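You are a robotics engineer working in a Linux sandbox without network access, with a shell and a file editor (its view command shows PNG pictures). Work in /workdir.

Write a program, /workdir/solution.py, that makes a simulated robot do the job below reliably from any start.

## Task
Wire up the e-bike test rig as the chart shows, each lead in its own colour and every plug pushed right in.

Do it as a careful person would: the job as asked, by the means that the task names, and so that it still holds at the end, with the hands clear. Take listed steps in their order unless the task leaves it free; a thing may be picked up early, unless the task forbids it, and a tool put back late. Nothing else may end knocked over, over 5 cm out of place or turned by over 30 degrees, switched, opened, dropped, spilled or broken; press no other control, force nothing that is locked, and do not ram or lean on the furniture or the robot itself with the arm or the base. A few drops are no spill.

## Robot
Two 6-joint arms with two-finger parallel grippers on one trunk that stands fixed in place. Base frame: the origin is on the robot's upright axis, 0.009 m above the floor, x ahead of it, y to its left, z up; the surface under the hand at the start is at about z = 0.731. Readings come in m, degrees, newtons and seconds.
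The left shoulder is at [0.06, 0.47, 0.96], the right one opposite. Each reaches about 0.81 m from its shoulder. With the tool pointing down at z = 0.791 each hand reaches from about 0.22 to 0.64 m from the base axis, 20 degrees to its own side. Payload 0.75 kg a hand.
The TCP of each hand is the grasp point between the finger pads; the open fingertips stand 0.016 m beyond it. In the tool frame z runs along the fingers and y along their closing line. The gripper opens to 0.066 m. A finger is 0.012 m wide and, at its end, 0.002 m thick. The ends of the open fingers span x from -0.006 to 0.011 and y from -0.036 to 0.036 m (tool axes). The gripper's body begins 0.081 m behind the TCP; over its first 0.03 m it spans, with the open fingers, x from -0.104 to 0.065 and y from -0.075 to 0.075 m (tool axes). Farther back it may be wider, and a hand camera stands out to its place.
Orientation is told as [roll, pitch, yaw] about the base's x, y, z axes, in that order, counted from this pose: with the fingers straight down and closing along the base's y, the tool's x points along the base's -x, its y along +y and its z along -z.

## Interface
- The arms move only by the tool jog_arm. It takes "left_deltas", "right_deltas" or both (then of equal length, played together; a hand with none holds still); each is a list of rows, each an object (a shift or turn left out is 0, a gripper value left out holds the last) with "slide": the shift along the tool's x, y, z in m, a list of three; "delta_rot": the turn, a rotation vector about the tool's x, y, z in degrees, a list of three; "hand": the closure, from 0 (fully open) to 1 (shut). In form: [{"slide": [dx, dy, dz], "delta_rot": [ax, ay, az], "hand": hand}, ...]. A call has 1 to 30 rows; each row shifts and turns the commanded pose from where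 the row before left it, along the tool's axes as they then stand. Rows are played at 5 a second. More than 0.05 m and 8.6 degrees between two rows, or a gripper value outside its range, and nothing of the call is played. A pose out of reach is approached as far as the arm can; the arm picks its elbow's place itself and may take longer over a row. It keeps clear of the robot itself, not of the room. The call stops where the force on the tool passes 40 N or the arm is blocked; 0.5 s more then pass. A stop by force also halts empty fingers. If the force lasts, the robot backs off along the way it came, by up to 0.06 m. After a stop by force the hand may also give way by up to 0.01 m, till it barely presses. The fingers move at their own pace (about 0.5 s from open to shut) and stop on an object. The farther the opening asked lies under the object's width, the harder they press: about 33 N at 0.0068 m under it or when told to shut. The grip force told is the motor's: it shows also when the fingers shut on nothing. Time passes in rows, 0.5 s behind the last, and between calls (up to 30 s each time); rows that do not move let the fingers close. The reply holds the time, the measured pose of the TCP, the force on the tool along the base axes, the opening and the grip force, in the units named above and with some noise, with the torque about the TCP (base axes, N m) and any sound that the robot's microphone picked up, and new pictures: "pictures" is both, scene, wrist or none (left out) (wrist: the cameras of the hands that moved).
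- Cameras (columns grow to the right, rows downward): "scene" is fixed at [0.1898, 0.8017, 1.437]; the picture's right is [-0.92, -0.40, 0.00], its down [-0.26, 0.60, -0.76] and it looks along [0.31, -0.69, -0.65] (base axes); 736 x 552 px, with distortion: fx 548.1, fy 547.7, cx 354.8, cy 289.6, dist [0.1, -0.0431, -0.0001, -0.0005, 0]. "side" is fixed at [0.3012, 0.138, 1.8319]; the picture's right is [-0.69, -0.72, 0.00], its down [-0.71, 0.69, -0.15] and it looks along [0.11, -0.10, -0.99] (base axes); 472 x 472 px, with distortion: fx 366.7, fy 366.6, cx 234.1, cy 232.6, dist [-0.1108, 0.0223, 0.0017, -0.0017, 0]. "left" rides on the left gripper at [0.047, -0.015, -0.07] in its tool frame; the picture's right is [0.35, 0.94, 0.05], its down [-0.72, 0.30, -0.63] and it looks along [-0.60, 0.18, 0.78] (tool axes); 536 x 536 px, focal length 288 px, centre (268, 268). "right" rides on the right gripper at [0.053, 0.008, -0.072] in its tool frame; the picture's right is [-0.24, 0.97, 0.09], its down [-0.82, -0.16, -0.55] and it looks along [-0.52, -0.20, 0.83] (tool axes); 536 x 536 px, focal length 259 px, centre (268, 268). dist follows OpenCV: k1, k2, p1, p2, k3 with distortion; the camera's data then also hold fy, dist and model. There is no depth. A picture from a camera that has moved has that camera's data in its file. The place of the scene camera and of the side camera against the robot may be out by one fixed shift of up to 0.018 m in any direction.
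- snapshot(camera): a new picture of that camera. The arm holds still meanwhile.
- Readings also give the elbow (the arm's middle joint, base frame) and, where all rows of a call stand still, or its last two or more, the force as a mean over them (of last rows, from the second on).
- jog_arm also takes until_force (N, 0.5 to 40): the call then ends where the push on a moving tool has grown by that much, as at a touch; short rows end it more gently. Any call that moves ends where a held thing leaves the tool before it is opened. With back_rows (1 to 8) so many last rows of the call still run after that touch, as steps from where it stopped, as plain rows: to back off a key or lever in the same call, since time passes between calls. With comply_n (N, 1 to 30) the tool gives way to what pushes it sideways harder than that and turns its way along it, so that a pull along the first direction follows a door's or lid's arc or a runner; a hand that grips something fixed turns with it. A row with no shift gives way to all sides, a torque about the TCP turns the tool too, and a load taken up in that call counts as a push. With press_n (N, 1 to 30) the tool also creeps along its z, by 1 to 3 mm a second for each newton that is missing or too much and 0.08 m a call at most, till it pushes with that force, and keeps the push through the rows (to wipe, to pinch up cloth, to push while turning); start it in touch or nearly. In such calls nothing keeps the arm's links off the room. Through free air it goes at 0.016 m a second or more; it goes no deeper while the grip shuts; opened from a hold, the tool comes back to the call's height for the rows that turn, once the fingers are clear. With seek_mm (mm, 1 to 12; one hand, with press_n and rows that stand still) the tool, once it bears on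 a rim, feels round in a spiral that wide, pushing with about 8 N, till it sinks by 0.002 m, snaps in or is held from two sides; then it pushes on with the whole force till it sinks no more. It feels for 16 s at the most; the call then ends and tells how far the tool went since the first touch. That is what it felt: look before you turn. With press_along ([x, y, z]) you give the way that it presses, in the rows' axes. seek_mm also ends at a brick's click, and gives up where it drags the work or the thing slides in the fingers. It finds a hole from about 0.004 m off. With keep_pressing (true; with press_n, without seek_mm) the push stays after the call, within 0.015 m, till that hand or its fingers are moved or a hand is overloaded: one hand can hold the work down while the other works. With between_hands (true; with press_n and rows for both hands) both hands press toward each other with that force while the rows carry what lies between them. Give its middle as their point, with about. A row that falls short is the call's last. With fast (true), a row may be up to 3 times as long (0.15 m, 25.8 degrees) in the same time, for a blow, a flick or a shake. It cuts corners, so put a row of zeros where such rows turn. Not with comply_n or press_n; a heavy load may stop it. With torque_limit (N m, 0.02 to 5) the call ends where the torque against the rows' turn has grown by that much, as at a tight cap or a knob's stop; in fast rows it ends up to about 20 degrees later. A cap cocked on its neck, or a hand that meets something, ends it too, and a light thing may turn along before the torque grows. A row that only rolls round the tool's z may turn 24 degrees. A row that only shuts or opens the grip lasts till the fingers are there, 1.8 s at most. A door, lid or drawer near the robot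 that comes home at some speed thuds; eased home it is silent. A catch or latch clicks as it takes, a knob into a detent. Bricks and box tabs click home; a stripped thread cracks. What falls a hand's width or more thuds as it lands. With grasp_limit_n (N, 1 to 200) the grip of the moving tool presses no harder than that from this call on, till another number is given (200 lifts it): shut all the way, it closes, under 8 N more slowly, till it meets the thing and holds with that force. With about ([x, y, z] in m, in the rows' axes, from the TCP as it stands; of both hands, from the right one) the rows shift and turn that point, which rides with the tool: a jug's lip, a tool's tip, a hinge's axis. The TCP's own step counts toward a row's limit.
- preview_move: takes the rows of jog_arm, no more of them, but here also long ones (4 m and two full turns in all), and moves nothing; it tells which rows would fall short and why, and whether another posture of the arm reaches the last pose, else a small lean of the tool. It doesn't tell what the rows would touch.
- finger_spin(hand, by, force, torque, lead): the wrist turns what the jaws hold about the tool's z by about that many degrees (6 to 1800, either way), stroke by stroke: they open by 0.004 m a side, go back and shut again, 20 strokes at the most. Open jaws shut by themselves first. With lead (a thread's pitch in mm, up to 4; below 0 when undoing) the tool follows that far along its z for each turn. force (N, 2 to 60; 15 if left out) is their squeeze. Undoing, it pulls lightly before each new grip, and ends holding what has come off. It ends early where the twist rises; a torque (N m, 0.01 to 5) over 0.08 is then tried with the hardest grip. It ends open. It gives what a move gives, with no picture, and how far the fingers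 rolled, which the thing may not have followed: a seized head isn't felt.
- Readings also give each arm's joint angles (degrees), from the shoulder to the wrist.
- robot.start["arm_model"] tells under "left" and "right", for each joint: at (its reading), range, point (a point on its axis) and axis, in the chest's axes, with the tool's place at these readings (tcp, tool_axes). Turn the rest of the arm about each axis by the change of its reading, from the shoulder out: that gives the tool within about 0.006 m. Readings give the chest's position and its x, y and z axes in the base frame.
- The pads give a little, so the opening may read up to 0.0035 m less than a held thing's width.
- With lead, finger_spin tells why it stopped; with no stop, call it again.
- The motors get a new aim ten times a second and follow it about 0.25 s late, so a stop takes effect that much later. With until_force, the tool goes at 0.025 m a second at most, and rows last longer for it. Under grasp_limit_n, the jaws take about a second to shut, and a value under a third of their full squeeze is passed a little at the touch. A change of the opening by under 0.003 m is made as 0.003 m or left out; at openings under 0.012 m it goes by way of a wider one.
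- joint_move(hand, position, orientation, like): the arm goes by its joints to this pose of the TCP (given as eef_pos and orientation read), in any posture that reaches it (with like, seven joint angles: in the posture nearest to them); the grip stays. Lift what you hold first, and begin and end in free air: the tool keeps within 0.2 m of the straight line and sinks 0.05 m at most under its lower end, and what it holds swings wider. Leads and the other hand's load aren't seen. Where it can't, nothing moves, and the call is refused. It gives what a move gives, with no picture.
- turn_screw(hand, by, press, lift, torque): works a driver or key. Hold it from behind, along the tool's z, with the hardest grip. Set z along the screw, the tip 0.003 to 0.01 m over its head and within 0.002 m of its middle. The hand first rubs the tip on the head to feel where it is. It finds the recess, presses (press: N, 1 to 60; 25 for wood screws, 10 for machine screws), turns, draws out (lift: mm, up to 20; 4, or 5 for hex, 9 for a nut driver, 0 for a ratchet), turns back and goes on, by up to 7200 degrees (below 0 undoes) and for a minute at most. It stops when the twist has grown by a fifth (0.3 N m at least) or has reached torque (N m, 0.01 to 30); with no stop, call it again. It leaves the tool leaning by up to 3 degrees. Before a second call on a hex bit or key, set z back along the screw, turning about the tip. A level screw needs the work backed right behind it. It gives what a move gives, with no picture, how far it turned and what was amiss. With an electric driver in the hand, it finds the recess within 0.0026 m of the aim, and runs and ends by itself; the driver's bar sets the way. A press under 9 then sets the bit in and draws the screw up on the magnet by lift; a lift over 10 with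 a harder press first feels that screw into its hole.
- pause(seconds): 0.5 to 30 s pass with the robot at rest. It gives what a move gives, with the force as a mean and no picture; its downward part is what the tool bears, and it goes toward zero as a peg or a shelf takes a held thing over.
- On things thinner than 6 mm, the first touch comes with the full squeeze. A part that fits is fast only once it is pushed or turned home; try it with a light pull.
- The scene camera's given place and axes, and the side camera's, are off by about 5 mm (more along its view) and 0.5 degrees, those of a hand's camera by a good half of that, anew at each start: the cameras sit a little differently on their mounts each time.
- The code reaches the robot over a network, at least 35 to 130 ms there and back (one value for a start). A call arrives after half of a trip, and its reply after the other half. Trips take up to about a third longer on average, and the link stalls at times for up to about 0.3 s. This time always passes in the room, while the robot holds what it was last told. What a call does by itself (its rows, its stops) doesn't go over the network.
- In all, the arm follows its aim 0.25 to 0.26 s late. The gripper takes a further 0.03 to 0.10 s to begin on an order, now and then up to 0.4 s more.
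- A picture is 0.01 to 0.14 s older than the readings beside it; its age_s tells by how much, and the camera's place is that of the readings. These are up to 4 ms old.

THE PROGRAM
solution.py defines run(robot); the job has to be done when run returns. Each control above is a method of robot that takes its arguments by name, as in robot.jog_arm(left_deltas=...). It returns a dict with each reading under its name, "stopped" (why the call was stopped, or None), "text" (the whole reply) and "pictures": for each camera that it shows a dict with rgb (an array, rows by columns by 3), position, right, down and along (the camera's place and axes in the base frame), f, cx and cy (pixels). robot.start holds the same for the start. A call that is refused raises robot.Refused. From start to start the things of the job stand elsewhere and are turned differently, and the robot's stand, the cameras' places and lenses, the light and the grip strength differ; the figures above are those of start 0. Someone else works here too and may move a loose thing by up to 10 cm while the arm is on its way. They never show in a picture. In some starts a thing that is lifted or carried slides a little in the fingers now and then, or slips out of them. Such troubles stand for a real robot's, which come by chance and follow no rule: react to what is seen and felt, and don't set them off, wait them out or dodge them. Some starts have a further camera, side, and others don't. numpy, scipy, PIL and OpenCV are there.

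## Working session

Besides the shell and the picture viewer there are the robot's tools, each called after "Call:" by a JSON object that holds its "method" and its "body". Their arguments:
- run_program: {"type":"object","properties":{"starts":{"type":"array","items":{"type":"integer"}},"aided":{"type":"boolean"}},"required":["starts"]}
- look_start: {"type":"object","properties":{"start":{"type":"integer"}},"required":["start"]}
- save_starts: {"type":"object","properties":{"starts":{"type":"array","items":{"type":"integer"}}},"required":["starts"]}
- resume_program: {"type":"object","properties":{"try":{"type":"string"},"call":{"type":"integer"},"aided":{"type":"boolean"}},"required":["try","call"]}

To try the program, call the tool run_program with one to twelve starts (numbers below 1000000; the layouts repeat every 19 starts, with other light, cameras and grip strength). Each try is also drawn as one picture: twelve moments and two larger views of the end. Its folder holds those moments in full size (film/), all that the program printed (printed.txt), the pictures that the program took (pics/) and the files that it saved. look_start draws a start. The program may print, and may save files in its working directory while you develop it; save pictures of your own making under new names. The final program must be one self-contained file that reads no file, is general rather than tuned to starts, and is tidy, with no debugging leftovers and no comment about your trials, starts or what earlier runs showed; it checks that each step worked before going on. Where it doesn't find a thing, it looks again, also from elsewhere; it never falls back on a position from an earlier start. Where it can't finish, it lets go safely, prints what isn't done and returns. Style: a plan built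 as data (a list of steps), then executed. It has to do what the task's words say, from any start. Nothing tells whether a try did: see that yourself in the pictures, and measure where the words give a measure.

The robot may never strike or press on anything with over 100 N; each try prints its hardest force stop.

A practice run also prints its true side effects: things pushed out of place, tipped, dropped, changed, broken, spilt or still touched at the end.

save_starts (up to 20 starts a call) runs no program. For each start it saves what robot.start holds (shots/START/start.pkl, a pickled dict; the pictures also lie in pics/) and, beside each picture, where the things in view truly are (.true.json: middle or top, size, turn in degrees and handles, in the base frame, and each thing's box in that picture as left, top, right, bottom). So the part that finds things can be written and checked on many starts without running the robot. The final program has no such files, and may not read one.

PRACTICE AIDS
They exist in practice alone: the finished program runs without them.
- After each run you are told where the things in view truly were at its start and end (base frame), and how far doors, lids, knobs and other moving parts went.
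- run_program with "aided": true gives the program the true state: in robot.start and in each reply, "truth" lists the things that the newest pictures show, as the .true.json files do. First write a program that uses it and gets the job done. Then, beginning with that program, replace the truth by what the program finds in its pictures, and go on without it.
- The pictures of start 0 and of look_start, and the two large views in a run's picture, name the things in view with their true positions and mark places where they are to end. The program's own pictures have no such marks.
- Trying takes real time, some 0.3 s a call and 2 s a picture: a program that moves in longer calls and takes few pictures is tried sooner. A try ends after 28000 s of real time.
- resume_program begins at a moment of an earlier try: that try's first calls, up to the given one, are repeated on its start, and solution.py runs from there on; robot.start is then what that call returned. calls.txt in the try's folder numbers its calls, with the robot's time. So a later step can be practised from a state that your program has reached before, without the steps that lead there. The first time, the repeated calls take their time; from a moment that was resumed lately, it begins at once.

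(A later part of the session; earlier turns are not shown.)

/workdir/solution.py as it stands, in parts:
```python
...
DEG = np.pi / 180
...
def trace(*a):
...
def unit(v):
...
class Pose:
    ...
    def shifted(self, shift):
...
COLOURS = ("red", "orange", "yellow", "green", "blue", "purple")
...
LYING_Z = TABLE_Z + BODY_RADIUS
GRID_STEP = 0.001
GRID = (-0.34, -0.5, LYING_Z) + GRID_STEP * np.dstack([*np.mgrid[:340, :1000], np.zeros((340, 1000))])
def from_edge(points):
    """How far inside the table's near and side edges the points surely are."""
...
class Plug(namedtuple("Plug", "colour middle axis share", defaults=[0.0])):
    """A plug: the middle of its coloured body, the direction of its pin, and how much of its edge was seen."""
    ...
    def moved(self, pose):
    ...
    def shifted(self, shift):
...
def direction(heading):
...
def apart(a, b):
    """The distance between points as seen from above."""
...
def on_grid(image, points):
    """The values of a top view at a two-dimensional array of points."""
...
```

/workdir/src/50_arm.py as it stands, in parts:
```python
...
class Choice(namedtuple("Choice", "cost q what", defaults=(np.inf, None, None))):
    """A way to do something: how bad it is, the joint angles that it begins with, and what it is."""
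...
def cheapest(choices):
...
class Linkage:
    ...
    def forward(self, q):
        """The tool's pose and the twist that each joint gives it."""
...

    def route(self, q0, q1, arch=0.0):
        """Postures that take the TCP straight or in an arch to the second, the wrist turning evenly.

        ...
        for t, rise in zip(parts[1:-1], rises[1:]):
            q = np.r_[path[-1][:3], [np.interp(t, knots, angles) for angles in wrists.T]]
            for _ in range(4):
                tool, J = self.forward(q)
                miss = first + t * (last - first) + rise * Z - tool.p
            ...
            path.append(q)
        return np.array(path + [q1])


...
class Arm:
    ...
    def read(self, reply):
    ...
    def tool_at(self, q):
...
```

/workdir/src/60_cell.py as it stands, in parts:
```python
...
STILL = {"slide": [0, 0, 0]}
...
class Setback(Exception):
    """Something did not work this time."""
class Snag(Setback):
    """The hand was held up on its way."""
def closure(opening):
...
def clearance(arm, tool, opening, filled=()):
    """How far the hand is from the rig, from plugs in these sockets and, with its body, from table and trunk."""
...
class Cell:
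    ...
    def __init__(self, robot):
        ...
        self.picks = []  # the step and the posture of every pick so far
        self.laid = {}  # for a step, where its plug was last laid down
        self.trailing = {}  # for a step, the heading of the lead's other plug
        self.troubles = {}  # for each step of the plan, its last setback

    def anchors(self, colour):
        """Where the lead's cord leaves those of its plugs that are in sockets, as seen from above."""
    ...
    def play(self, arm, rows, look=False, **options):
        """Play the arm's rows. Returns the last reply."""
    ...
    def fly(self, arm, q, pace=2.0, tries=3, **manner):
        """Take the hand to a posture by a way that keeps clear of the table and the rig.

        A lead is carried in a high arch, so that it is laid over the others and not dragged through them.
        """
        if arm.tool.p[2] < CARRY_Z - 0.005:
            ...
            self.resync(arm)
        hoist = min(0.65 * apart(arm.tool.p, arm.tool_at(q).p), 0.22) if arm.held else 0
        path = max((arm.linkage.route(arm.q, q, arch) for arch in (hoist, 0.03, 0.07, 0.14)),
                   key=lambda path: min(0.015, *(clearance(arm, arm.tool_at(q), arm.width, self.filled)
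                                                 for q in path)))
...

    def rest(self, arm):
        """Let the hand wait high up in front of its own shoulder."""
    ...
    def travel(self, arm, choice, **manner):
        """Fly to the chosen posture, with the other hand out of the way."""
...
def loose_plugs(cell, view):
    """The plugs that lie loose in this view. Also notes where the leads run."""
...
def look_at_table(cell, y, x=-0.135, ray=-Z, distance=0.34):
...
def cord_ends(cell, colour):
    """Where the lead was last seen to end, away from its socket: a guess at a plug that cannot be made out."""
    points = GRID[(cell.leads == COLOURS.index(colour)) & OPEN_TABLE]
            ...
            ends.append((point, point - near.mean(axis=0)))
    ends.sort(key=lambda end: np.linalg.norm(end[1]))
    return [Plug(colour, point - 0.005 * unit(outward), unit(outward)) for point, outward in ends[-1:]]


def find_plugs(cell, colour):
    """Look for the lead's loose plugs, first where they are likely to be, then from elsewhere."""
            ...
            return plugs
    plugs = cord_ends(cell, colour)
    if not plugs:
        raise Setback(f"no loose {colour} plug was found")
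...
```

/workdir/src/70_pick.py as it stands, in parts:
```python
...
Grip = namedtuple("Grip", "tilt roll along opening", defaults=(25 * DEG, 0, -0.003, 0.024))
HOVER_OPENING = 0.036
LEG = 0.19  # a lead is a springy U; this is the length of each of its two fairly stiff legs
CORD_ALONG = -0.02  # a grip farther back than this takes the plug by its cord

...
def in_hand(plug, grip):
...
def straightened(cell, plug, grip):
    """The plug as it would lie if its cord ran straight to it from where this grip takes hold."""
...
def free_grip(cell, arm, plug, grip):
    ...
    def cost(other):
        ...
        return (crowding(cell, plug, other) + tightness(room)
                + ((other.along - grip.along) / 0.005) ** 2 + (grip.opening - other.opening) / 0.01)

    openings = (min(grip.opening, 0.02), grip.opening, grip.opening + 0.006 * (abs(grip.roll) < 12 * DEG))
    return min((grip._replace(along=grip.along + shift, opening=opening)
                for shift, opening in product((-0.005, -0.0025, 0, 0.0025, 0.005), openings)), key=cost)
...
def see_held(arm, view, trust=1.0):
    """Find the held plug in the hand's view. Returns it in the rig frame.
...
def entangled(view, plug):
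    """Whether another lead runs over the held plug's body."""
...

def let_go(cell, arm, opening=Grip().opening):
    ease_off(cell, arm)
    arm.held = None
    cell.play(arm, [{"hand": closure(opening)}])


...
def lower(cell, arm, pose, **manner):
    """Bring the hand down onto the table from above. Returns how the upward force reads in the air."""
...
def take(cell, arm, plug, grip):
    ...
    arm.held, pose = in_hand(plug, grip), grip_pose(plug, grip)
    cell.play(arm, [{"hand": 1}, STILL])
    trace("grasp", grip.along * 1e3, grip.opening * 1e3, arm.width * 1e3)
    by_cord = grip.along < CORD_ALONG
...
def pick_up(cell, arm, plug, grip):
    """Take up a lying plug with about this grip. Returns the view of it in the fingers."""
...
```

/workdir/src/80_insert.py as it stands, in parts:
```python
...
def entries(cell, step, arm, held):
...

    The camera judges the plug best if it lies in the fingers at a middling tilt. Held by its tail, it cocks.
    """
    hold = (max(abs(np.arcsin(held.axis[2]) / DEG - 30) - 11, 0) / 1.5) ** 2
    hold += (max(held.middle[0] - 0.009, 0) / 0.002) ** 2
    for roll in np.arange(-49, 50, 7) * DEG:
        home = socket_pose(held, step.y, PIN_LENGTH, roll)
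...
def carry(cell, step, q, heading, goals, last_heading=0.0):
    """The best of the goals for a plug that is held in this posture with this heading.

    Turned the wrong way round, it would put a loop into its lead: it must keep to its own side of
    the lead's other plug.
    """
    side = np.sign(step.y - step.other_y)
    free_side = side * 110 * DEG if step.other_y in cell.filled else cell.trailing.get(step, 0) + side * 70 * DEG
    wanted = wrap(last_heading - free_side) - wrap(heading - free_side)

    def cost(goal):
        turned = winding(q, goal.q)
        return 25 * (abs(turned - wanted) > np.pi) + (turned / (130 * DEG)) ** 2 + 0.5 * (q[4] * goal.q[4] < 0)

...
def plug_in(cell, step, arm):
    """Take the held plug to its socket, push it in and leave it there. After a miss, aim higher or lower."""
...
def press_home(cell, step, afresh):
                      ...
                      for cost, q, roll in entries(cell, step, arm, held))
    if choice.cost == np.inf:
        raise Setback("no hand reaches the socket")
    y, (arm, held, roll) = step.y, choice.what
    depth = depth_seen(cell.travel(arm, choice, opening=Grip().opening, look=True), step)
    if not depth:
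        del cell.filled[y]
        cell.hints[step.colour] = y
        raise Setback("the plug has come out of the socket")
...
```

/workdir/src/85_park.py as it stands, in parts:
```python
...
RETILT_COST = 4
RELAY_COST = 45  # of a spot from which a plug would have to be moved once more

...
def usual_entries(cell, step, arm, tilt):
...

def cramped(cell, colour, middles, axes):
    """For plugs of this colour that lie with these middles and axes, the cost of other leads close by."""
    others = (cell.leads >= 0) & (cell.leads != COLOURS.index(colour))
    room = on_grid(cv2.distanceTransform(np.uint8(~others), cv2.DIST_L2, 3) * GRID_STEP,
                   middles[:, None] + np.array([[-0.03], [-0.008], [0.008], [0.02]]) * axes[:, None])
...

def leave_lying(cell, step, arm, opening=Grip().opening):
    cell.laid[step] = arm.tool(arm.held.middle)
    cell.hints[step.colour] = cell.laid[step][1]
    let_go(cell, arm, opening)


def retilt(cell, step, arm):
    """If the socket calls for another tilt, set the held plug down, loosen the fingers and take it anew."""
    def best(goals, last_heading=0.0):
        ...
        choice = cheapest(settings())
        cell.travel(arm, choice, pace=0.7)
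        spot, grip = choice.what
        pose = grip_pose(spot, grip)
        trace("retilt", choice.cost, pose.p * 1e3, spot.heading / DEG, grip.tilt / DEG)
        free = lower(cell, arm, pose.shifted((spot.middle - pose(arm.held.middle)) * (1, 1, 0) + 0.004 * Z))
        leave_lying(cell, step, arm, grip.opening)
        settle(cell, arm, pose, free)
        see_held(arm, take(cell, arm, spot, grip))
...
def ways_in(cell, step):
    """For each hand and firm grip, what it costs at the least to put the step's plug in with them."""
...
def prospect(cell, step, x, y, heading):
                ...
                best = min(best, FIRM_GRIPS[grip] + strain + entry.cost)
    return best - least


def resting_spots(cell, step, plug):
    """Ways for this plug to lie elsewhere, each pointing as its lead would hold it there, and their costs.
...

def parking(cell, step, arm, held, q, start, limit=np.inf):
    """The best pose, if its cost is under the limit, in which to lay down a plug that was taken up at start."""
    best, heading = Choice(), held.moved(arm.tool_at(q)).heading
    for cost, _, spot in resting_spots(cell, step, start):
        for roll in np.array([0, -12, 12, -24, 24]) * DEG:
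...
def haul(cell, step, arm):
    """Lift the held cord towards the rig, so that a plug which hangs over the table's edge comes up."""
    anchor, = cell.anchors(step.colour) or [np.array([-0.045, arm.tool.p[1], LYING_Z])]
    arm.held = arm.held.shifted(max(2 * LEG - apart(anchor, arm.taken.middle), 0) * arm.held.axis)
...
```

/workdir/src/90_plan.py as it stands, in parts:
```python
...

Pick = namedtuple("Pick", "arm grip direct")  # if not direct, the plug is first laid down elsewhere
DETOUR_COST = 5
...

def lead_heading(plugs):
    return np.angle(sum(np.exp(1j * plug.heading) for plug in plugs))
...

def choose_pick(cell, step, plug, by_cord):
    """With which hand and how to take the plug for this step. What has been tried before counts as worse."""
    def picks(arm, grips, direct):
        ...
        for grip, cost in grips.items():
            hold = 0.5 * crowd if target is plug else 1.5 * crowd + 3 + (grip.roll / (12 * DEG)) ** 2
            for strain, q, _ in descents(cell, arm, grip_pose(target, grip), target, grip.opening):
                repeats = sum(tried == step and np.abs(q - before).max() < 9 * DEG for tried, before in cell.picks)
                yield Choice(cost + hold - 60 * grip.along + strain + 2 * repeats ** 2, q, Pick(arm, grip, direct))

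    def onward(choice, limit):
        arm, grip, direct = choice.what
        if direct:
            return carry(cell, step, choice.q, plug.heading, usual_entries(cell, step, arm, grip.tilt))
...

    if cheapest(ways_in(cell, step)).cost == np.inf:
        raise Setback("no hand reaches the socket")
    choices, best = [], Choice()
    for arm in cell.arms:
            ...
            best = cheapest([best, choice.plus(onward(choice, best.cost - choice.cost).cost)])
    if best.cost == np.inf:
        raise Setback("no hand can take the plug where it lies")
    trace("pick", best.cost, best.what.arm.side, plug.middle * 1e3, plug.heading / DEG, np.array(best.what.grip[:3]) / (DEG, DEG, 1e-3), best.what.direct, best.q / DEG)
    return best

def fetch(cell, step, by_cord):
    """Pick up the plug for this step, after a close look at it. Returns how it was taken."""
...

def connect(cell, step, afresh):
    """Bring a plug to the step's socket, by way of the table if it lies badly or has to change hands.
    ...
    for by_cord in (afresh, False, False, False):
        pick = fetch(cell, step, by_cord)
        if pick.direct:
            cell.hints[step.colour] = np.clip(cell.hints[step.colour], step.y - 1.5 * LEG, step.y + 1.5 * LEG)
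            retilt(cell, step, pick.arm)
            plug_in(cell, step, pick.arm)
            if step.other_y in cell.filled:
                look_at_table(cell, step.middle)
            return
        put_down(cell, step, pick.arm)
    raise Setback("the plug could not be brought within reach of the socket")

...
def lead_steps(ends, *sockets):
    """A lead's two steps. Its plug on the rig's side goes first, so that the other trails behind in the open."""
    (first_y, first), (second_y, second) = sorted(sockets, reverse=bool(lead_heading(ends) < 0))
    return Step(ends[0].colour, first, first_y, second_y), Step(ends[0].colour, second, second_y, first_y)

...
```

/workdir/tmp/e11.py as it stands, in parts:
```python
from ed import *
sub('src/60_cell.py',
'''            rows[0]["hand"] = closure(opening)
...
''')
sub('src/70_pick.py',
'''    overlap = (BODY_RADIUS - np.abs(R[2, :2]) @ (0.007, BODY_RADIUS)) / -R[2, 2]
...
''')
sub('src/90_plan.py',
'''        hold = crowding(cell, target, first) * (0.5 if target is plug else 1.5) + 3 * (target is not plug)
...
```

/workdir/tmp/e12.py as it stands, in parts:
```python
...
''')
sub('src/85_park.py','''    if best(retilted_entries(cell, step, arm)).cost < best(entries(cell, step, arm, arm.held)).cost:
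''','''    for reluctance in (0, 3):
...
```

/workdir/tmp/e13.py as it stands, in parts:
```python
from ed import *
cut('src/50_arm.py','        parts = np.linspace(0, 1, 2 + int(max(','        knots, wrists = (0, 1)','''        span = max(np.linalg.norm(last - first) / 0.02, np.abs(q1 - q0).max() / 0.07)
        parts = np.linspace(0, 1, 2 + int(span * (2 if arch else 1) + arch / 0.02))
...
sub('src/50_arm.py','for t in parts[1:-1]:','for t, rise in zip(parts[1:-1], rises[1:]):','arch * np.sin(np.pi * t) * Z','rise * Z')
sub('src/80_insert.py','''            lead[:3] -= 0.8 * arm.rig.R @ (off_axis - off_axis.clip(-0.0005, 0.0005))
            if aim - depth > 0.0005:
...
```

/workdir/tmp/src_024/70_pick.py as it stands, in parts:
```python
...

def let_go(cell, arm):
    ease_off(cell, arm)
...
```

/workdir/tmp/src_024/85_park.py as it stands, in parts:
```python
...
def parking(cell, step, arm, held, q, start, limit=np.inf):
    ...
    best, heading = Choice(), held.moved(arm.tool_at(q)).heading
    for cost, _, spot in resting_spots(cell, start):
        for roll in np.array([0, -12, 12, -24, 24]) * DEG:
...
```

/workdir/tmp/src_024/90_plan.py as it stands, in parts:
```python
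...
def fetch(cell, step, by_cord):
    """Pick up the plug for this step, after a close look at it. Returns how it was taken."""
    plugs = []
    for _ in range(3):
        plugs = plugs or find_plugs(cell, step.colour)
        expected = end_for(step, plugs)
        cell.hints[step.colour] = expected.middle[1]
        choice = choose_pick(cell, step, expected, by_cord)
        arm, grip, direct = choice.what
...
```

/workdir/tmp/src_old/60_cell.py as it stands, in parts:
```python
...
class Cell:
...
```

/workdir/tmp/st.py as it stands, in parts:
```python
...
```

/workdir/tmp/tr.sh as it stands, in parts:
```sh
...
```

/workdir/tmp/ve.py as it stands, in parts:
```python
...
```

```bash
cd /workdir/tmp && grep -n "RIG_STEPS =" -A2 ../src/30_rig.py; cat > e14.py <<'E'
from ed import *
sub('src/50_arm.py','''    def route(self, q0, q1, arch=0.0):
''','''    def reach(self, q, point, rounds=4):
        """A posture with the wrist as in q and the TCP at the point, or as near to it as the arm gets."""
        q = q.copy()
        for _ in range(rounds):
            tool, J = self.forward(q)
            J = J[:3, :3] * (1, 1, q[2] > self.crank + 16 * DEG or (point - tool.p) @ (tool.p - self.shoulder) < 0)
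            change = np.linalg.solve(J.T @ J + 1e-4 * np.eye(3), J.T @ (point - tool.p))
            q[:3] += change / max(np.abs(change).max() / 0.3, 1)
            q[2] = max(q[2], self.crank + 16 * DEG)
        return q

    def route(self, q0, q1, arch=0.0):
''')
cut('src/50_arm.py','            q = np.r_[path[-1][:3], [np.interp','        return np.array(path + [q1])','''            q = np.r_[path[-1][:3], [np.interp(t, knots, angles) for angles in wrists.T]]
            path.append(self.reach(q, first + t * (last - first) + rise * Z))
''')
sub('src/60_cell.py','''        A lead is carried in a high arch, so that it is laid over the others and not dragged through them.
''','''        From one low place to another a plug goes in an arch, so that its cord passes over the others.
''','''        hoist = min(0.65 * apart(arm.tool.p, arm.tool_at(q).p), 0.22) if arm.held else 0
        path = max((arm.linkage.route(arm.q, q, arch) for arch in (hoist, 0.03, 0.07, 0.14)),
''','''        start, end = arm.tool.p, arm.tool_at(q).p
        usual = min(0.5 * apart(start, end), 0.1) if arm.held and max(start[2], end[2]) < 0.1 else 0
        path = max((arm.linkage.route(arm.q, q, arch) for arch in (usual, 0.03, 0.07, 0.14)),
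''','''        self.laid = {}  # for a step, where its plug was last laid down
        self.trailing = {}  # for a step, the heading of the lead's other plug
''','',
'''    """Where the lead was last seen to end, away from its socket: a guess at a plug that cannot be made out."""''',
'''    """Where the lead was last seen to end, away from its socket: guesses at a plug that cannot be made out."""''',
'''    ends.sort(key=lambda end: np.linalg.norm(end[1]))
    return [Plug(colour, point - 0.005 * unit(outward), unit(outward)) for point, outward in ends[-1:]]
''','''    plugs = []
    for point, outward in sorted(ends, key=lambda end: -np.linalg.norm(end[1])):
        if np.linalg.norm(outward) > 0.012 and all(apart(point, plug.middle) > 0.03 for plug in plugs):
            plugs.append(Plug(colour, point - 0.005 * unit(outward), unit(outward)))
    return plugs
''','    plugs = cord_ends(cell, colour)\n','    plugs = cord_ends(cell, colour)[:1]\n')
sub('src/70_pick.py','''+ ((other.along - grip.along) / 0.005) ** 2 + (grip.opening - other.opening) / 0.01)

    openings = (min(grip.opening, 0.02), grip.opening, grip.opening + 0.006 * (abs(grip.roll) < 12 * DEG))
''','''+ ((other.along - grip.along) / 0.005) ** 2 + 0.055 / other.opening)

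    openings = [min(grip.opening, 0.02), grip.opening]
    openings += [0.03] * int(abs(grip.roll) < 12 * DEG) + [0.04, 0.055] * int(grip.along < CORD_ALONG and not grip.roll)
''','''    cell.play(arm, [{"hand": closure(opening)}])
''','''    cell.play(arm, [{"hand": closure(Grip().opening)}], grasp_limit_n=FULL_SQUEEZE)
''','def let_go(cell, arm, opening=Grip().opening):','def let_go(cell, arm):',
'''    cell.play(arm, [{"hand": 1}, STILL])
''','''    cell.play(arm, [{"hand": 1}, STILL], grasp_limit_n=FULL_SQUEEZE)
''','HOVER_OPENING = 0.036\n','HOVER_OPENING = 0.036\nSOFT_SQUEEZE, FULL_SQUEEZE = 5, 200  # limits in newtons\n',
'LEG = 0.19  # a lead is a springy U; this is the length of each of its two fairly stiff legs','LEG = 0.19  # left to itself a lead lies in a U; this is the length of each leg')
sub('src/80_insert.py',''' at a middling tilt. Held by its tail, it cocks.
    """
    hold = (max(abs(np.arcsin(held.axis[2]) / DEG - 30) - 11, 0) / 1.5) ** 2
    hold += (max(held.middle[0] - 0.009, 0) / 0.002) ** 2
''',''' at a middling tilt.
    """
    hold = (max(abs(np.arcsin(held.axis[2]) / DEG - 30) - 11, 0) / 1.5) ** 2
''','''    Turned the wrong way round, it would put a loop into its lead: it must keep to its own side of
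    the lead's other plug.
    """
    side = np.sign(step.y - step.other_y)
    free_side = side * 110 * DEG if step.other_y in cell.filled else cell.trailing.get(step, 0) + side * 70 * DEG
''','''    Once the lead's other end is plugged in, a turn the wrong way round would put a loop into it.
    """
    free_side = np.sign(step.y - step.other_y) * 110 * DEG
''','''        return 25 * (abs(turned - wanted) > np.pi) + (turned''','''        looped = step.other_y in cell.filled and abs(turned - wanted) > np.pi
        return 25 * looped + (turned''')
sub('src/85_park.py','''def leave_lying(cell, step, arm, opening=Grip().opening):
    cell.laid[step] = arm.tool(arm.held.middle)
    cell.hints[step.colour] = cell.laid[step][1]
    let_go(cell, arm, opening)
''','''def leave_lying(cell, step, arm):
    cell.hints[step.colour] = arm.tool(arm.held.middle)[1]
    let_go(cell, arm)
''','set the held plug down, loosen the fingers and take it anew.','hold the plug softly and let the table turn it in the fingers.',
'''        free = lower(cell, arm, pose.shifted((spot.middle - pose(arm.held.middle)) * (1, 1, 0) + 0.004 * Z))
        leave_lying(cell, step, arm, grip.opening)
''','''        free = lower(cell, arm, pose.shifted(0.005 * Z))
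        cell.play(arm, [{"hand": 1}], grasp_limit_n=SOFT_SQUEEZE)
''','''    others = (cell.leads >= 0) & (cell.leads != COLOURS.index(colour))
    room = on_grid(cv2.distanceTransform(np.uint8(~others), cv2''','''    room = on_grid(cv2.distanceTransform(np.uint8(~other_leads(cell, colour)), cv2''',
'def cramped(','''def other_leads(cell, colour):
    return (cell.leads >= 0) & (cell.leads != COLOURS.index(colour))


def cramped(''','''    cell.travel(arm, choice, pace=0.7)
    pose = choice.what
''','''    if choice.cost == np.inf:
        raise Setback("there is no spot for the plug")
    pose, spot = choice.what, arm.held.moved(choice.what)
    if not cell.anchors(step.colour):
        hoist(cell, arm, choice.q, spot.middle - SPAN * spot.axis)
    cell.travel(arm, choice, pace=0.7)
''','RELAY_COST = 45','''SPAN = 0.27  # between the plugs of a lead that is laid out slack
HOIST_Z, TOUCHDOWN_Z = 0.51, 0.38  # held this high by one end, a lead hangs clear, or its other end lies on the table
RELAY_COST = 45''')
cut('src/85_park.py','def resting_spots(','def parking(','''def off_middle(points):
    """The cost of these points for a plug that comes down only about there."""
    return ((points[..., 0] + 0.15) / 0.035) ** 2 + (np.maximum(np.abs(points[..., 1]) - 0.27, 0) / 0.03) ** 2


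def resting_spots(cell, plug):
    """Ways for this plug to lie elsewhere, each pointing as its lead would hold it there, and their costs.

    The rest of the lead is to stay on the table.
    """
    if not cell.anchors(plug.colour):
        middles, axes = np.array(list(product(GRID[140:261:30, 110:891:30].reshape(-1, 3),
                                              direction(np.array([-105, -90, -70, 70, 90, 105]) * DEG)))).swapaxes(0, 1)
        costs = off_middle(middles - SPAN * axes)
    for anchor in cell.anchors(plug.colour):
        middles = GRID[110:291:15, 110:891:15].reshape(-1, 3)
        bends = plug.middle - LEG * plug.axis - np.outer(0.3 * apart(middles, plug.middle), X)
        bends[:, 2] = LYING_Z
        for _ in range(20):
            bends = anchor + 0.85 * LEG * unit(middles + LEG * unit(bends - middles) - anchor)
        axes = unit(middles - bends)
        costs = np.interp(apart(middles, anchor), np.array([1.5, 1.85, 1.86]) * LEG, (0, 8, np.inf))
        costs += 0.3 * np.arccos(axes[:, 0]) ** 2 + (from_edge(middles - LEG * axes).clip(max=0) / 0.02) ** 2
        costs += 4 * apart(middles, plug.middle)
    costs += cramped(cell, plug.colour, middles, axes) + ((middles[:, 0] + 0.14) / 0.05) ** 2
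    return [Choice(costs[k], what=Plug(plug.colour, middles[k], axes[k])) for k in np.argsort(costs)]


def landing(cell, step):
    """Where the lead's other plug should come to lie while this step's goes to its socket."""
    crowd = cv2.GaussianBlur(np.float32(other_leads(cell, step.colour)), (0, 0), 0.035 / GRID_STEP)
    points, crowds = GRID[150:231:20, 160:841:20].reshape(-1, 3), crowd[150:231:20, 160:841:20].ravel()
    outward = points - (-0.045, step.y, LYING_Z)
    costs = 30 * crowds + off_middle(points) + ((np.linalg.norm(outward, axis=1) - SPAN) / 0.04) ** 2
    second = step._replace(y=step.other_y, other_y=step.y)
    return points[min(np.argsort(costs)[:24], key=lambda k: costs[k] + 3 * (outward[k, 1] * (second.y - step.y) < 0)
                      + prospect(cell, second, *points[k, :2], np.arctan2(outward[k, 1], outward[k, 0])) / 2)]


def hoist(cell, arm, q, spot):
    """Draw the held lead up, out of and clear of all others, and let its far end down on the spot.

    On the way up, the wrist turns as it is in the posture q.
    """
    x, y, _ = arm.tool.p
    cell.rest(cell.arms[arm is cell.arms[0]])
    for point in ((x - 0.13) / 2, y, HOIST_Z / 2), (-0.13, y, HOIST_Z), (*spot[:2], HOIST_Z), (*spot[:2], TOUCHDOWN_Z):
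        for bend in np.arange(70, 20, -8) * DEG * np.sign(q[4]):
            aloft = arm.linkage.reach(np.r_[arm.q[:3], q[3], bend, q[5]], arm.rig(point), rounds=20)
            if aloft[2] > arm.linkage.crank + 30 * DEG:
                break
        cell.fly(arm, aloft, pace=0.5)
        trace("hoist", np.array(point) * 1e3, arm.tool.p * 1e3, arm.q / DEG)


''')
sub('src/85_park.py','resting_spots(cell, step, start)','resting_spots(cell, start)')
cut('src/90_plan.py','def lead_heading(','def choose_pick(','')
sub('src/90_plan.py','''    if cheapest(ways_in(cell, step)).cost == np.inf:
        raise Setback("no hand reaches the socket")
''','','''    if best.cost == np.inf:
        raise Setback("no hand can take the plug where it lies")
''','','Pick = namedtuple("Pick", "arm grip direct")','Pick = namedtuple("Pick", "arm plug grip direct")','Pick(arm, grip, direct))','Pick(arm, plug, grip, direct))',
'''        arm, grip, direct = choice.what
        if direct:''','''        arm, _, grip, direct = choice.what
        if direct:''',
'def choose_pick(','''def hangs_over(plug):
    """Whether this is just the point where a cord goes over the table's edge."""
    return not plug.share and from_edge(plug.middle) < 0.02


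def choose_pick(''')
cut('src/90_plan.py','    trace("pick"','    return best\n','')
cut('src/90_plan.py','def fetch(','def connect(','''def seen_again(cell, view, plug):
    """The plug as this closer view shows it, if it does."""
    if not plug.share:
        cell.leads[cell.leads == COLOURS.index(plug.colour)] = -1
    plugs = [near for near in loose_plugs(cell, view) if near.colour == plug.colour]
    plugs += [] if plug.share else cord_ends(cell, plug.colour)
    return min((near for near in plugs if apart(near.middle, plug.middle) < (0.03 if plug.share else 0.06)),
               key=lambda near: apart(near.middle, plug.middle) + (not near.share), default=None)


def fetch(cell, step, by_cord):
    """Pick up the handier of the lead's loose plugs, after a close look at it. Returns how it was taken."""
    if cheapest(ways_in(cell, step)).cost == np.inf:
        raise Setback("no hand reaches the socket")
    plug = None
    for last in (False, False, True):
        choice = cheapest(choose_pick(cell, step, end, by_cord or hangs_over(end))
                          for end in ([plug] if plug else find_plugs(cell, step.colour)))
        if choice.cost == np.inf:
            raise Setback("no hand can take the plug where it lies")
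        arm, expected, grip, direct = choice.what
        trace("pick", choice.cost, arm.side, expected.middle * 1e3, expected.heading / DEG, np.array(grip[:3]) / (DEG, DEG, 1e-3), direct, choice.q / DEG)
        plug = seen_again(cell, cell.travel(arm, choice, opening=HOVER_OPENING, look=True), expected)
        if not plug and (last or grip.along < CORD_ALONG):
            plug = expected
        if plug and apart(plug.middle, expected.middle) < 0.016 and apart(plug.axis, expected.axis) < 0.3:
            cell.picks.append((step, choice.q))
            view = pick_up(cell, arm, plug, grip)
            if direct and entangled(view, see_held(arm, view)):
                raise Snag("another lead is caught in the fingers")
            if hangs_over(plug) and cell.anchors(step.colour):
                haul(cell, step, arm)
            return choice.what
    raise Setback("the plug was not where it had been seen")


''')
sub('src/90_plan.py','''        pick = fetch(cell, step, by_cord)
        if pick.direct:
            cell.hints[step.colour] = np.clip(cell.hints[step.colour], step.y - 1.5 * LEG, step.y + 1.5 * LEG)
            retilt(cell, step, pick.arm)
            plug_in(cell, step, pick.arm)
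            if step.other_y in cell.filled:
                look_at_table(cell, step.middle)
            return
        put_down(cell, step, pick.arm)
''','''        arm, plug, grip, direct = fetch(cell, step, by_cord)
        if not direct:
            put_down(cell, step, arm)
            continue
        if step.other_y not in cell.filled:
            spot = landing(cell, step)
            hoist(cell, arm, carry(cell, step, arm.q, plug.heading, usual_entries(cell, step, arm, grip.tilt)).q, spot)
            cell.hints[step.colour] = spot[1]
        retilt(cell, step, arm)
        plug_in(cell, step, arm)
        if step.other_y in cell.filled:
            look_at_table(cell, step.middle)
        return
''','''    """A lead's two steps. Its plug on the rig's side goes first, so that the other trails behind in the open."""
    (first_y, first), (second_y, second) = sorted(sockets, reverse=bool(lead_heading(ends) < 0))
''','''    """A lead's two steps, beginning with the socket that is nearer to it."""
    (first_y, first), (second_y, second) = sorted(sockets, key=lambda socket: abs(socket[0] - ends[0].middle[1]))
''','''            hold = 0.5 * crowd if target is plug else 1.5 * crowd + 3 + (grip.roll / (12 * DEG)) ** 2
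''','''            hold = 0.5 * crowd if target is plug else 1.5 * crowd + 3 + (grip.roll / (12 * DEG)) ** 2
            hold += 5 * (1 - plug.share)
''')
sub('src/85_park.py','cell.anchors(step.colour) or [np.array([-0.045, arm.tool.p[1], LYING_Z])]','cell.anchors(step.colour)')
E
python3 e14.py; cat > scene.py <<'E'

_hoist=hoist
def hoist(cell,arm,q,spot):
    f=cell.fly;n=[0]
    def g(a,*x,**k):
        r=f(a,*x,**k)
        if a is arm:
            n[0]+=1
            if n[0] in(2,3,4): cell.robot.snapshot(camera='scene')
        return r
    cell.fly=g
    try: _hoist(cell,arm,q,spot)
    finally: del cell.fly
E
cd .. && ./mk.sh tmp/full.py tmp/scene.py && python3 -m pyflakes solution.py 2>&1 | head; cat tmp/t18.py
```

```text
10:RIG_STEPS = ((0, 0.035), (0.06, 0.17), (0.19, 0.33))  # front and top of ports, handlebar and chart
11-PRINT_SHIFT = 0.00025 * Y
12-PORT_NAMES = ("BRAKE", "DISPLAY", "HEADLAMP", "HORN", "TAIL LAMP", "THROTTLE")
python3.13: No module named pyflakes
from st import *
import io,re
np.set_printoptions(precision=1,suppress=True,linewidth=200)
def test(run,i,cord=False):
    st,log,kp=load(run);S_._TRACE[0]=io.StringIO();cell=cell_at(st,log,kp,i)
    l=[l for l in open(glob.glob('/workdir/runs/'+run)[0]+'/trace.txt') if ' STEP ' in l and int(l.split()[0][1:])<i][-1].replace('np.float64(','')
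    colour=re.search("colour='(\\w+)",l)[1];y=float(re.search(' y=([-.0-9]+)',l)[1]);oy=float(re.search('other_y=([-.0-9]+)',l)[1])
    P=[]
    for j in sorted((k[1] for k in kp if k[0]=='loose' and k[1]<=i),reverse=True)[:4]:
        P=P or [p for p in loose_plugs(cell,fullview(cell,log,kp,j)) if p.colour==colour]
    S_._TRACE[0]=sys.stdout
    step=Step(colour,'',y,oy);plug=end_for(cell,step,P);cell.trailing[step]=(P[-1] if plug is P[0] else P[0]).heading;t=time.time();print(run,i,colour,y,end=' ')
    try:
        c=choose_pick(cell,step,plug,cord);arm,g,d=c.what
        if not d:
            tg=straightened(cell,plug,g);h=in_hand(tg,g);p=parking(cell,step,arm,h,c.q,tg);s=h.moved(p.what);print('   park',round(p.cost,1),s.middle*1e3,round(s.heading/DEG),'prospect',round(prospect(cell,step,*s.middle[:2],s.heading),1),end='')
    except Setback as e: print(repr(e))
    print('   t',round(time.time()-t,1))
for a in sys.argv[1:]:
    r,i=a.split('#');test(r,int(i.rstrip('c')),i.endswith('c'))
```

```bash
cd /workdir/tmp && python3 - <<'E'
s=open('t18.py').read()
i=s.index("    step=Step(colour");j=s.index("    except Setback")
s=s[:i]+'''    step=Step(colour,'',y,oy);t=time.time();print(run,i,colour,y,end=' ')
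    try:
        c=cheapest(choose_pick(cell,step,p,cord) for p in P);arm,plug,g,d=c.what
        print(round(c.cost,1),arm.side,plug.middle*1e3,round(plug.heading/DEG),np.array(g[:3])/(DEG,DEG,1e-3),d,c.q/DEG)
        def fly(a,q,**k):
            P=a.linkage.route(a.q,q);print('     room',round(min(map(a.linkage.room,P))/DEG),'clear',round(1e3*min(clearance(a,a.tool_at(x),.012) for x in P)),end='');a.q=q
        cell.fly=fly;cell.rest=lambda a:0;arm.q=c.q
        if not d:
            tg=straightened(cell,plug,g);h=in_hand(tg,g);p=parking(cell,step,arm,h,c.q,tg);s=h.moved(p.what);print('   park',round(p.cost,1),s.middle*1e3,round(s.heading/DEG),'prospect',round(prospect(cell,step,*s.middle[:2],s.heading),1))
            if oy not in cell.filled: S_._hoist(cell,arm,p.q,s.middle-SPAN*s.axis)
        elif oy not in cell.filled: S_._hoist(cell,arm,carry(cell,step,arm.q,plug.heading,usual_entries(cell,step,arm,g.tilt)).q,landing(cell,step))
'''+s[j:]
open('t18.py','w').write(s)
E
python3 t18.py 027_start33#208 027_start36#616 026_start13#24 024_start38#30 2>&1 | cut -c1-150 | sed 's/\.[0-9][0-9]//g' | head -50
```

```text
027_start33 208 red 048 11.1 right [-158.2 -168.7  -30.1] -110 [25.  0. -3.] False [ 48.6  44.9  70.1  -9.5  89.  -18.2]
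   park 4.1 [-170.   150.   -28.5] 90 prospect 0.4
     room 27 clear 62#0 hoist [-137 -132 255] [-137 -130 256] [42 8 86 3 70 148]
     room 27 clear 95#0 hoist [-130 -132 510] [-130 -131 512] [41 -2 62 3 70 148]
     room 27 clear 61#0 hoist [-170 -120 510] [-170 -119 512] [46 -6 67 3 70 148]
     room 27 clear 61#0 hoist [-170 -120 380] [-170 -119 381] [46 -3 82 3 70 148]
   t 2.0
027_start36 616 orange -048 2.2 right [-210.7   61.3  -30.3] 99 [25.  0. -3.] True [  53.3   37.7   84.9 -148.3  -44.7  -66.9]
     room 27 clear 9#0 hoist [-167 22 255] [-156 18 266] [66 27 64 -30 70 -135]
     room 23 clear 13#0 hoist [-130 22 510] [-123 13 520] [62 16 48 -30 54 -135]
     room 23 clear 49#0 hoist [-130 -80 510] [-123 -90 520] [57 8 53 -30 70 -135]
     room 28 clear 49#0 hoist [-130 -80 380] [-121 -87 391] [57 10 69 -30 70 -135]
   t 1.4
026_start13 24 blue -048 18.1 right [-101.4  331.8  -31.4] 95 [ 25. -10. -90.] False [ 34.8  52.9  52.3  19.8  55.4 115.6]
   park 1.5 [-140.   240.   -28.5] 90 prospect 1.4
     room 18 clear 68#0 hoist [-114 205 255] [-107 203 258] [32 39 42 28 70 105]
     room 17 clear 119#0 hoist [-130 205 510] [-125 201 517] [34 21 42 28 46 105]
     room 17 clear 189#0 hoist [-140 -30 510] [-136 -34 515] [10 1 58 28 70 105]
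     room 33 clear 189#0 hoist [-140 -30 380] [-134 -34 383] [10 3 75 28 70 105]
   t 0.7
024_start38 30 blue -048 0.5 left [-54.7 337.3 -31.5] 66 [25.  0. -3.] True [ 17.6  49.   60.   18.8  56.6 122.8]
     room 31 clear 47#0 hoist [-100 301 255] [-101 310 263] [20 29 55 12 70 143]
     room 20 clear 139#0 hoist [-130 301 510] [-135 308 519] [21 13 44 12 62 143]
     room 20 clear 170#0 hoist [-150 80 510] [-151 89 518] [-2 0 58 12 70 143]
     room 31 clear 170#0 hoist [-150 80 380] [-149 89 388] [-2 2 74 12 70 143]
   t 0.8
```

Call:
{"method": "run_program", "body": {"starts": [33,36,27,31]}}

```text
start 33: the program ran to its end; ended at 813 s after 558 calls; force stops 0; side effects: none; picture: runs/031_start33/film.png
truly, at the start (base frame, m): yellow lead middle [0.363, -0.177, 0.745]; yellow plug middle [0.381, -0.054, 0.744], turned -179.0 degrees; yellow plug middle [0.436, -0.073, 0.743], turned 159.0 degrees; red lead middle [0.347, -0.191, 0.743]; red plug middle [0.282, -0.298, 0.743], turned 163.0 degrees; red plug middle [0.337, -0.317, 0.743], turned 168.0 degrees; purple lead middle [0.373, -0.247, 0.742]; purple plug middle [0.4, -0.373, 0.743], turned -157.0 degrees; purple plug middle [0.461, -0.337, 0.743], turned -149.0 degrees; green lead middle [0.289, 0.236, 0.74]; green plug middle [0.262, 0.358, 0.743], turned 3.0 degrees; green plug middle [0.31, 0.359, 0.743], turned 2.0 degrees; orange lead middle [0.345, -0.064, 0.741]; orange plug middle [0.345, 0.061, 0.743], turned 169.0 degrees; orange plug middle [0.392, 0.051, 0.743], turned 169.0 degrees; blue lead middle [0.467, 0.224, 0.74]
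truly, at the end (base frame, m): yellow lead middle [0.391, 0.106, 0.759]; yellow plug middle [0.509, 0.161, 0.771], turned -90.0 degrees; yellow plug middle [0.509, 0.076, 0.771], turned 89.0 degrees; red lead middle [0.414, 0.183, 0.761]; red plug middle [0.509, 0.331, 0.771], turned -92.0 degrees; purple lead middle [0.414, -0.149, 0.757]; purple plug middle [0.509, -0.294, 0.771], turned 55.0 degrees; green lead middle [0.417, 0.097, 0.769]; green plug middle [0.509, -0.044, 0.771], turned -90.0 degrees; green plug middle [0.509, 0.246, 0.771], turned 82.0 degrees; orange lead middle [0.415, -0.231, 0.756]; orange plug middle [0.509, -0.379, 0.771], turned 168.0 degrees; blue lead middle [0.391, -0.157, 0.749]; blue plug middle [0.509, -0.124, 0.771], turned 90.0 degrees; blue plug middle [0.509, -0.209, 0.771], turned 87.0 degrees
12 of 12 plugs are right in.
real 1036 cpu 48 pics 125

start 36: the program ran to its end; ended at 1072 s after 711 calls; force stops 0; side effects: none; picture: runs/031_start36/film.png
truly, at the start (base frame, m): yellow lead middle [0.482, -0.102, 0.734]; yellow plug middle [0.408, -0.009, 0.738], turned 36.0 degrees; yellow plug middle [0.447, 0.019, 0.738], turned -145.0 degrees; red lead middle [0.274, -0.201, 0.734]; red plug middle [0.309, -0.321, 0.738], turned -153.0 degrees; red plug middle [0.352, -0.298, 0.738], turned -153.0 degrees; purple lead middle [0.425, -0.257, 0.734]; purple plug middle [0.48, -0.378, 0.738], turned 30.0 degrees; purple plug middle [0.509, -0.336, 0.738], turned 30.0 degrees; green lead middle [0.264, 0.143, 0.734]; green plug middle [0.241, 0.265, 0.738], turned 179.0 degrees; green plug middle [0.289, 0.266, 0.738], turned 179.0 degrees; orange lead middle [0.341, -0.073, 0.734];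 orange plug middle [0.262, 0.014, 0.738], turned 26.0 degrees; orange plug middle [0.297, 0.052, 0.738], turned 172.0 degrees; blue lead middle [0.44, 0.261, 0.734]
truly, at the end (base frame, m): yellow lead middle [0.389, 0.118, 0.745]; yellow plug middle [0.497, 0.104, 0.765], turned 91.0 degrees; yellow plug middle [0.489, 0.189, 0.765], turned 78.0 degrees; red lead middle [0.417, 0.205, 0.752]; red plug middle [0.473, 0.358, 0.766], turned -72.0 degrees; red plug middle [0.501, 0.065, 0.765], turned -88.0 degrees; purple lead middle [0.466, -0.126, 0.75]; purple plug middle [0.533, -0.264, 0.765], turned 137.0 degrees; purple plug middle [0.505, 0.024, 0.765], turned -107.0 degrees; green lead middle [0.403, 0.117, 0.755]; green plug middle [0.509, -0.016, 0.765], turned -84.0 degrees; green plug middle [0.481, 0.273, 0.765], turned -13.0 degrees; orange lead middle [0.456, -0.208, 0.756]; orange plug middle [0.541, -0.349, 0.766], turned -111.0 degrees; orange plug middle [0.513, -0.055, 0.766], turned 95.0 degrees; blue lead middle [0.446, -0.16, 0.746]
12 of 12 plugs are right in.
real 1361 cpu 59 pics 150

start 27: the program ran to its end; ended at 781 s after 532 calls; force stops 0; side effects: none; picture: runs/031_start27/film.png
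truly, at the start (base frame, m): yellow lead middle [0.498, 0.081, 0.742]; yellow plug middle [0.442, 0.174, 0.744], turned -144.0 degrees; yellow plug middle [0.477, 0.207, 0.744], turned -138.0 degrees; red lead middle [0.302, -0.128, 0.74]; red plug middle [0.316, -0.252, 0.744], turned -163.0 degrees; red plug middle [0.362, -0.237, 0.744], turned -163.0 degrees; purple lead middle [0.502, -0.001, 0.74]; purple plug middle [0.496, -0.126, 0.744], turned 9.0 degrees; purple plug middle [0.543, -0.119, 0.744], turned -172.0 degrees; green lead middle [0.299, 0.284, 0.74]; green plug middle [0.278, 0.407, 0.744], turned 0.0 degrees; green plug middle [0.326, 0.406, 0.744], turned -1.0 degrees; orange lead middle [0.382, -0.013, 0.74]; orange plug middle [0.292, 0.074, 0.744], turned 36.0 degrees; orange plug middle [0.331, 0.101, 0.744], turned -145.0 degrees; blue lead middle [0.483, 0.391, 0.74]
truly, at the end (base frame, m): yellow lead middle [0.414, 0.259, 0.75]; yellow plug middle [0.523, 0.24, 0.771], turned 86.0 degrees; yellow plug middle [0.515, 0.325, 0.771], turned -83.0 degrees; red lead middle [0.426, 0.343, 0.762]; red plug middle [0.497, 0.494, 0.772], turned -87.0 degrees; red plug middle [0.528, 0.201, 0.772], turned 93.0 degrees; purple lead middle [0.452, 0.007, 0.752]; purple plug middle [0.561, -0.127, 0.771], turned 97.0 degrees; purple plug middle [0.532, 0.16, 0.771], turned 159.0 degrees; green lead middle [0.448, 0.257, 0.763]; green plug middle [0.536, 0.121, 0.772], turned 163.0 degrees; green plug middle [0.506, 0.409, 0.771], turned -81.0 degrees; orange lead middle [0.484, -0.073, 0.762]; orange plug middle [0.57, -0.212, 0.771], turned 100.0 degrees; orange plug middle [0.54, 0.081, 0.771], turned -131.0 degrees; blue lead middle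 [0.429, 0.003, 0.752]
12 of 12 plugs are right in.
real 961 cpu 52 pics 129

start 31: the program ran to its end; ended at 897 s after 592 calls; force stops 0; side effects: none; picture: runs/031_start31/film.png
truly, at the start (base frame, m): yellow lead middle [0.378, -0.12, 0.74]; yellow plug middle [0.393, 0.005, 0.741], turned 168.0 degrees; yellow plug middle [0.435, -0.012, 0.741], turned 165.0 degrees; red lead middle [0.267, -0.242, 0.74]; red plug middle [0.238, -0.367, 0.741], turned -3.0 degrees; red plug middle [0.284, -0.36, 0.741], turned -12.0 degrees; purple lead middle [0.301, -0.165, 0.74]; purple plug middle [0.348, -0.285, 0.741], turned 24.0 degrees; purple plug middle [0.386, -0.252, 0.742], turned -13.0 degrees; green lead middle [0.283, 0.255, 0.738]; green plug middle [0.267, 0.379, 0.741], turned -2.0 degrees; green plug middle [0.315, 0.376, 0.741], turned -3.0 degrees; orange lead middle [0.304, -0.198, 0.738]; orange plug middle [0.288, -0.067, 0.742], turned -141.0 degrees; orange plug middle [0.355, -0.088, 0.741], turned -8.0 degrees; blue lead middle [0.366, 0.231, 0.738]
truly, at the end (base frame, m): yellow lead middle [0.39, 0.11, 0.746]; yellow plug middle [0.511, 0.145, 0.769], turned -72.0 degrees; yellow plug middle [0.506, 0.06, 0.768], turned 84.0 degrees; red lead middle [0.419, 0.172, 0.755]; red plug middle [0.503, 0.02, 0.769], turned -83.0 degrees; red plug middle [0.521, 0.314, 0.769], turned 64.0 degrees; purple lead middle [0.399, -0.16, 0.749]; purple plug middle [0.501, -0.02, 0.769], turned -81.0 degrees; purple plug middle [0.483, -0.309, 0.769], turned -94.0 degrees; green lead middle [0.411, 0.09, 0.756]; green plug middle [0.516, 0.229, 0.769], turned 113.0 degrees; green plug middle [0.499, -0.06,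 0.769], turned -107.0 degrees; orange lead middle [0.418, -0.242, 0.758]; orange plug middle [0.496, -0.1, 0.769], turned -87.0 degrees; orange plug middle [0.478, -0.394, 0.768], turned 95.0 degrees; blue lead middle [0.379, -0.18, 0.75]
12 of 12 plugs are right in.
real 1110 cpu 54 pics 129
```

```bash
cd /workdir/tmp; python3 t39.py '031*' 420 | head -30; python3 t42.py 31 31 | grep -E "miss|fail|press"; python3 t41.py 31 | head -4; python3 t45.py '031*'
```

```text
031_start27  Yc Yp Pp Pc Bc Bp Gp Gc Oc Op Rc+ Rp
031_start31  Yc!I75 Yp Pp Pc Bc+ Bp Rc Rp Oc Op Gp Gc
031_start33  Yc Yp Bc+ Bp Rc Rp Pp Pc Oc Op Gp Gc
031_start36  Yc+ Yp Pp Pc!L206+++ Bc+ Bp~~!R404+ Rc Rp Oc Op Gp Gc
misses 1 n 49 ok 47 steps 22.551020408163264 30
fail 031_31#41(z-3.2 y1.1 F18 d6.2 hx5) 031_36#187(z-0.5 y1.2 F29 d-1.0 hx-2)
press 031_31#81(d5.5->10.0 mz0.1 z-1.3)
roll ('body', 0): 50/50 | ('body', 1): 7/7
tilt ('body', 2): 47/47 | ('body', 3): 10/10
cost ('body', 0): 53/53 | ('body', 1): 4/4
x ('body', 3): 3/3 | ('body', 4): 4/4 | ('body', 5): 50/50
36#383 y-0.18 r c5 hd108 t25 r0 (x-6 z13 t25 s0.8) c7 hd-29 t25 w11 -> (x-6 z13 t23 s0.7)
36#394 y-0.18 r c5 hd108 t25 r0 (x-6 z13 t23 s0.7) c4 hd-29 t25 w11 -> (x-5 z11 t19 s0.7)
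```

```bash
cd /workdir && cp -r src tmp/src_031 && cd tmp && python3 ve.py '031*'; ./tr.sh 031_start36 175 260 'pick|park|grasp|entry|SETB|held|!!' 135 24; ./tr.sh 031_start36 196 206 'push' 135 24; ./tr.sh 031_start36 372 406 'pick|grasp|SETB|held|lower|!!|retilt' 135 24
```

```text
#177 pick 4.3 right [-149.0 -56.2 -30.1] 60.9 [25.0 0.0 -3.0] True [45.3 24.7 109.1 -155.3 -24.2 -35.9]
#183 grasp 2.0 24.0 11.2
#184 held 0.8 [-2.3 0.2 8.3] [50.1 -0.1 27.6] tip [-148.8 -53.0 33.9] [49.9 -3.9] w 11.2
#185 held 0.7 [-2.5 0.1 9.4] [51.5 -0.4 25.0] tip [-39.8 17.7 30.6] [-0.0 3.0] w 11.2
#185 entry 1.1 7.0 [55.1 51.2 62.4 -21.3 45.6 -111.6]
#187 held 0.6 [-1.9 0.6 8.2] [51.5 -0.3 25.1] tip [-7.5 20.4 1.0] [-0.3 1.2] w 11.2
#206 held 0.3 [-8.1 -1.2 13.8] [54.3 -0.9 18.1] tip [7.8 22.6 -5.0] [-0.3 7.2] w 11.4
#206 SETBACK the plug does not lie right in the fingers
#210 park 2.8 [-125.0 -390.0 -28.5] -67.8 [28.0 21.6 116.0 -32.0 49.9 -61.8]
#218 pick 6.6 right [-118.7 -388.9 -34.3] -85.8 [25.0 0.0 -3.0] False [27.0 27.2 105.1 -23.5 59.8 -53.6]
#225 grasp -3.0 30.0 11.4
#227 park 1.3 [-125.0 -375.0 -28.5] -70.4 [30.2 22.3 113.1 -27.8 52.7 -61.1]
#235 pick 7.1 right [-120.0 -376.6 -33.6] -87.9 [35.0 0.0 -3.0] False [32.4 32.3 99.9 -29.4 69.2 -44.7]
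#241 grasp -3.0 30.0 11.4
#243 park 1.3 [-125.0 -375.0 -28.5] -70.4 [35.0 25.2 112.3 -37.3 58.5 -50.5]
#251 pick 7.5 right [-122.3 -375.4 -33.3] -89.4 [31.0 9.0 -3.0] True [32.8 27.5 107.4 -32.8 59.8 -35.4]
#257 grasp -3.0 30.0 11.4
#258 held 0.8 [3.2 -0.2 15.2] [47.6 0.4 31.8] tip [-122.6 -380.4 32.8] [-57.2 -2.4] w 11.4
#260 held 0.8 [3.4 -0.1 15.5] [49.5 -0.0 28.8] tip [-42.7 20.0 31.5] [0.4 3.3] w 11.4
#260 entry 5.6 0.0 [58.3 52.2 61.6 148.8 -50.5 73.6]
#196 push 2.5 [2.2 1.0 -0.1] [-9.4 -4.3 5.0] [4.5 3.0 10.8]
#197 push 4.0 [2.2 1.1 -0.0] [-14.9 -9.7 4.8] [4.5 2.8 10.7]
#198 push 5.5 [2.4 1.1 -0.4] [-12.4 -1.3 7.1] [4.5 2.4 10.5]
#199 push 6.8 [3.3 0.5 0.0] [-15.5 -5.3 3.7] [4.6 2.0 10.5]
#200 push 6.8 [3.4 0.4 -0.0] [-20.8 -10.4 6.0] [4.6 1.9 10.2]
#201 push 8.3 [3.5 0.6 -0.1] [-18.1 -4.8 6.6] [4.6 1.9 10.0]
#202 push 9.8 [3.6 0.5 -0.1] [-25.6 -8.7 7.6] [4.6 1.8 9.8]
#203 push 11.3 [4.1 0.7 -0.4] [-29.4 -12.2 9.5] [4.6 1.6 9.5]
#204 push 12.8 [10.8 0.1 -1.2] [-24.8 -6.5 4.6] [4.6 1.3 9.4]
#205 push 12.8 [11.3 0.1 -1.1] [-27.8 -9.9 5.3] [4.6 1.3 9.4]
#375 lower [1.6 1.6 4.8 0.4 -0.0 -0.4] [-1.7 -2.9 1.8]
#376 lower [2.5 1.2 2.9 0.3 -0.6 -0.1] [1.0 2.3 8.5]
#377 lower [3.1 2.0 2.8 0.8 -0.0 -0.3] [-2.8 -5.2 5.5]
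#378 lower [3.5 2.2 2.3 0.6 -0.5 -0.3] [-0.2 -0.7 15.5]
#380 grasp -3.0 20.0 11.4
#381 held 0.8 [-5.8 0.1 13.1] [51.4 0.0 25.1] tip [-211.2 88.6 27.7] [54.4 -1.5] w 11.4
#383 retilt 7.4 [-147.9 -180.4 -17.9] -28.6 25.0
#385 lower [0.7 0.4 5.3 -0.0 -0.0 0.3] [-0.6 -0.5 2.8]
#386 lower [-0.2 -0.4 0.2 -0.2 0.0 0.2] [-1.7 -2.3 2.6]
#387 lower [1.8 1.0 -1.2 -0.1 -0.2 0.1] [-2.7 -1.8 3.4]
#389 lower [2.3 1.7 4.8 0.3 -0.2 -0.3] [2.2 2.1 -4.0]
#390 lower [3.0 2.4 3.3 0.4 -0.5 -0.0] [-2.3 -1.3 7.1]
#391 lower [2.9 2.4 0.9 0.2 -0.5 0.3] [-1.4 -2.6 6.9]
#392 grasp -3.0 18.0 11.4
#393 held 0.7 [-6.3 0.1 13.3] [52.5 -0.2 22.8] tip [-142.3 -182.6 27.9] [-27.6 1.4] w 11.4
#394 retilt 3.8 [-147.9 -180.4 -17.9] -28.6 25.0
#396 lower [0.7 -0.5 4.7 0.2 -0.0 0.3] [0.2 1.1 2.6]
#397 lower [0.1 0.8 1.0 0.0 -0.2 0.1] [-2.1 -3.1 2.3]
#398 lower [1.5 0.1 -1.7 -0.1 -0.2 0.2] [-2.6 -1.4 2.3]
#400 lower [1.1 2.4 6.4 0.0 -0.2 0.2] [2.6 2.1 -2.9]
#401 lower [1.6 1.2 3.1 0.1 -0.3 0.5] [-1.0 -1.1 6.5]
#402 lower [3.2 2.2 0.3 0.2 -0.3 0.2] [-3.6 -2.1 6.8]
#403 grasp -3.0 18.0 11.4
#404 held 0.6 [-5.1 0.2 10.5] [53.9 0.1 19.2] tip [-143.7 -180.7 34.9] [-27.4 5.5] w 11.4
```

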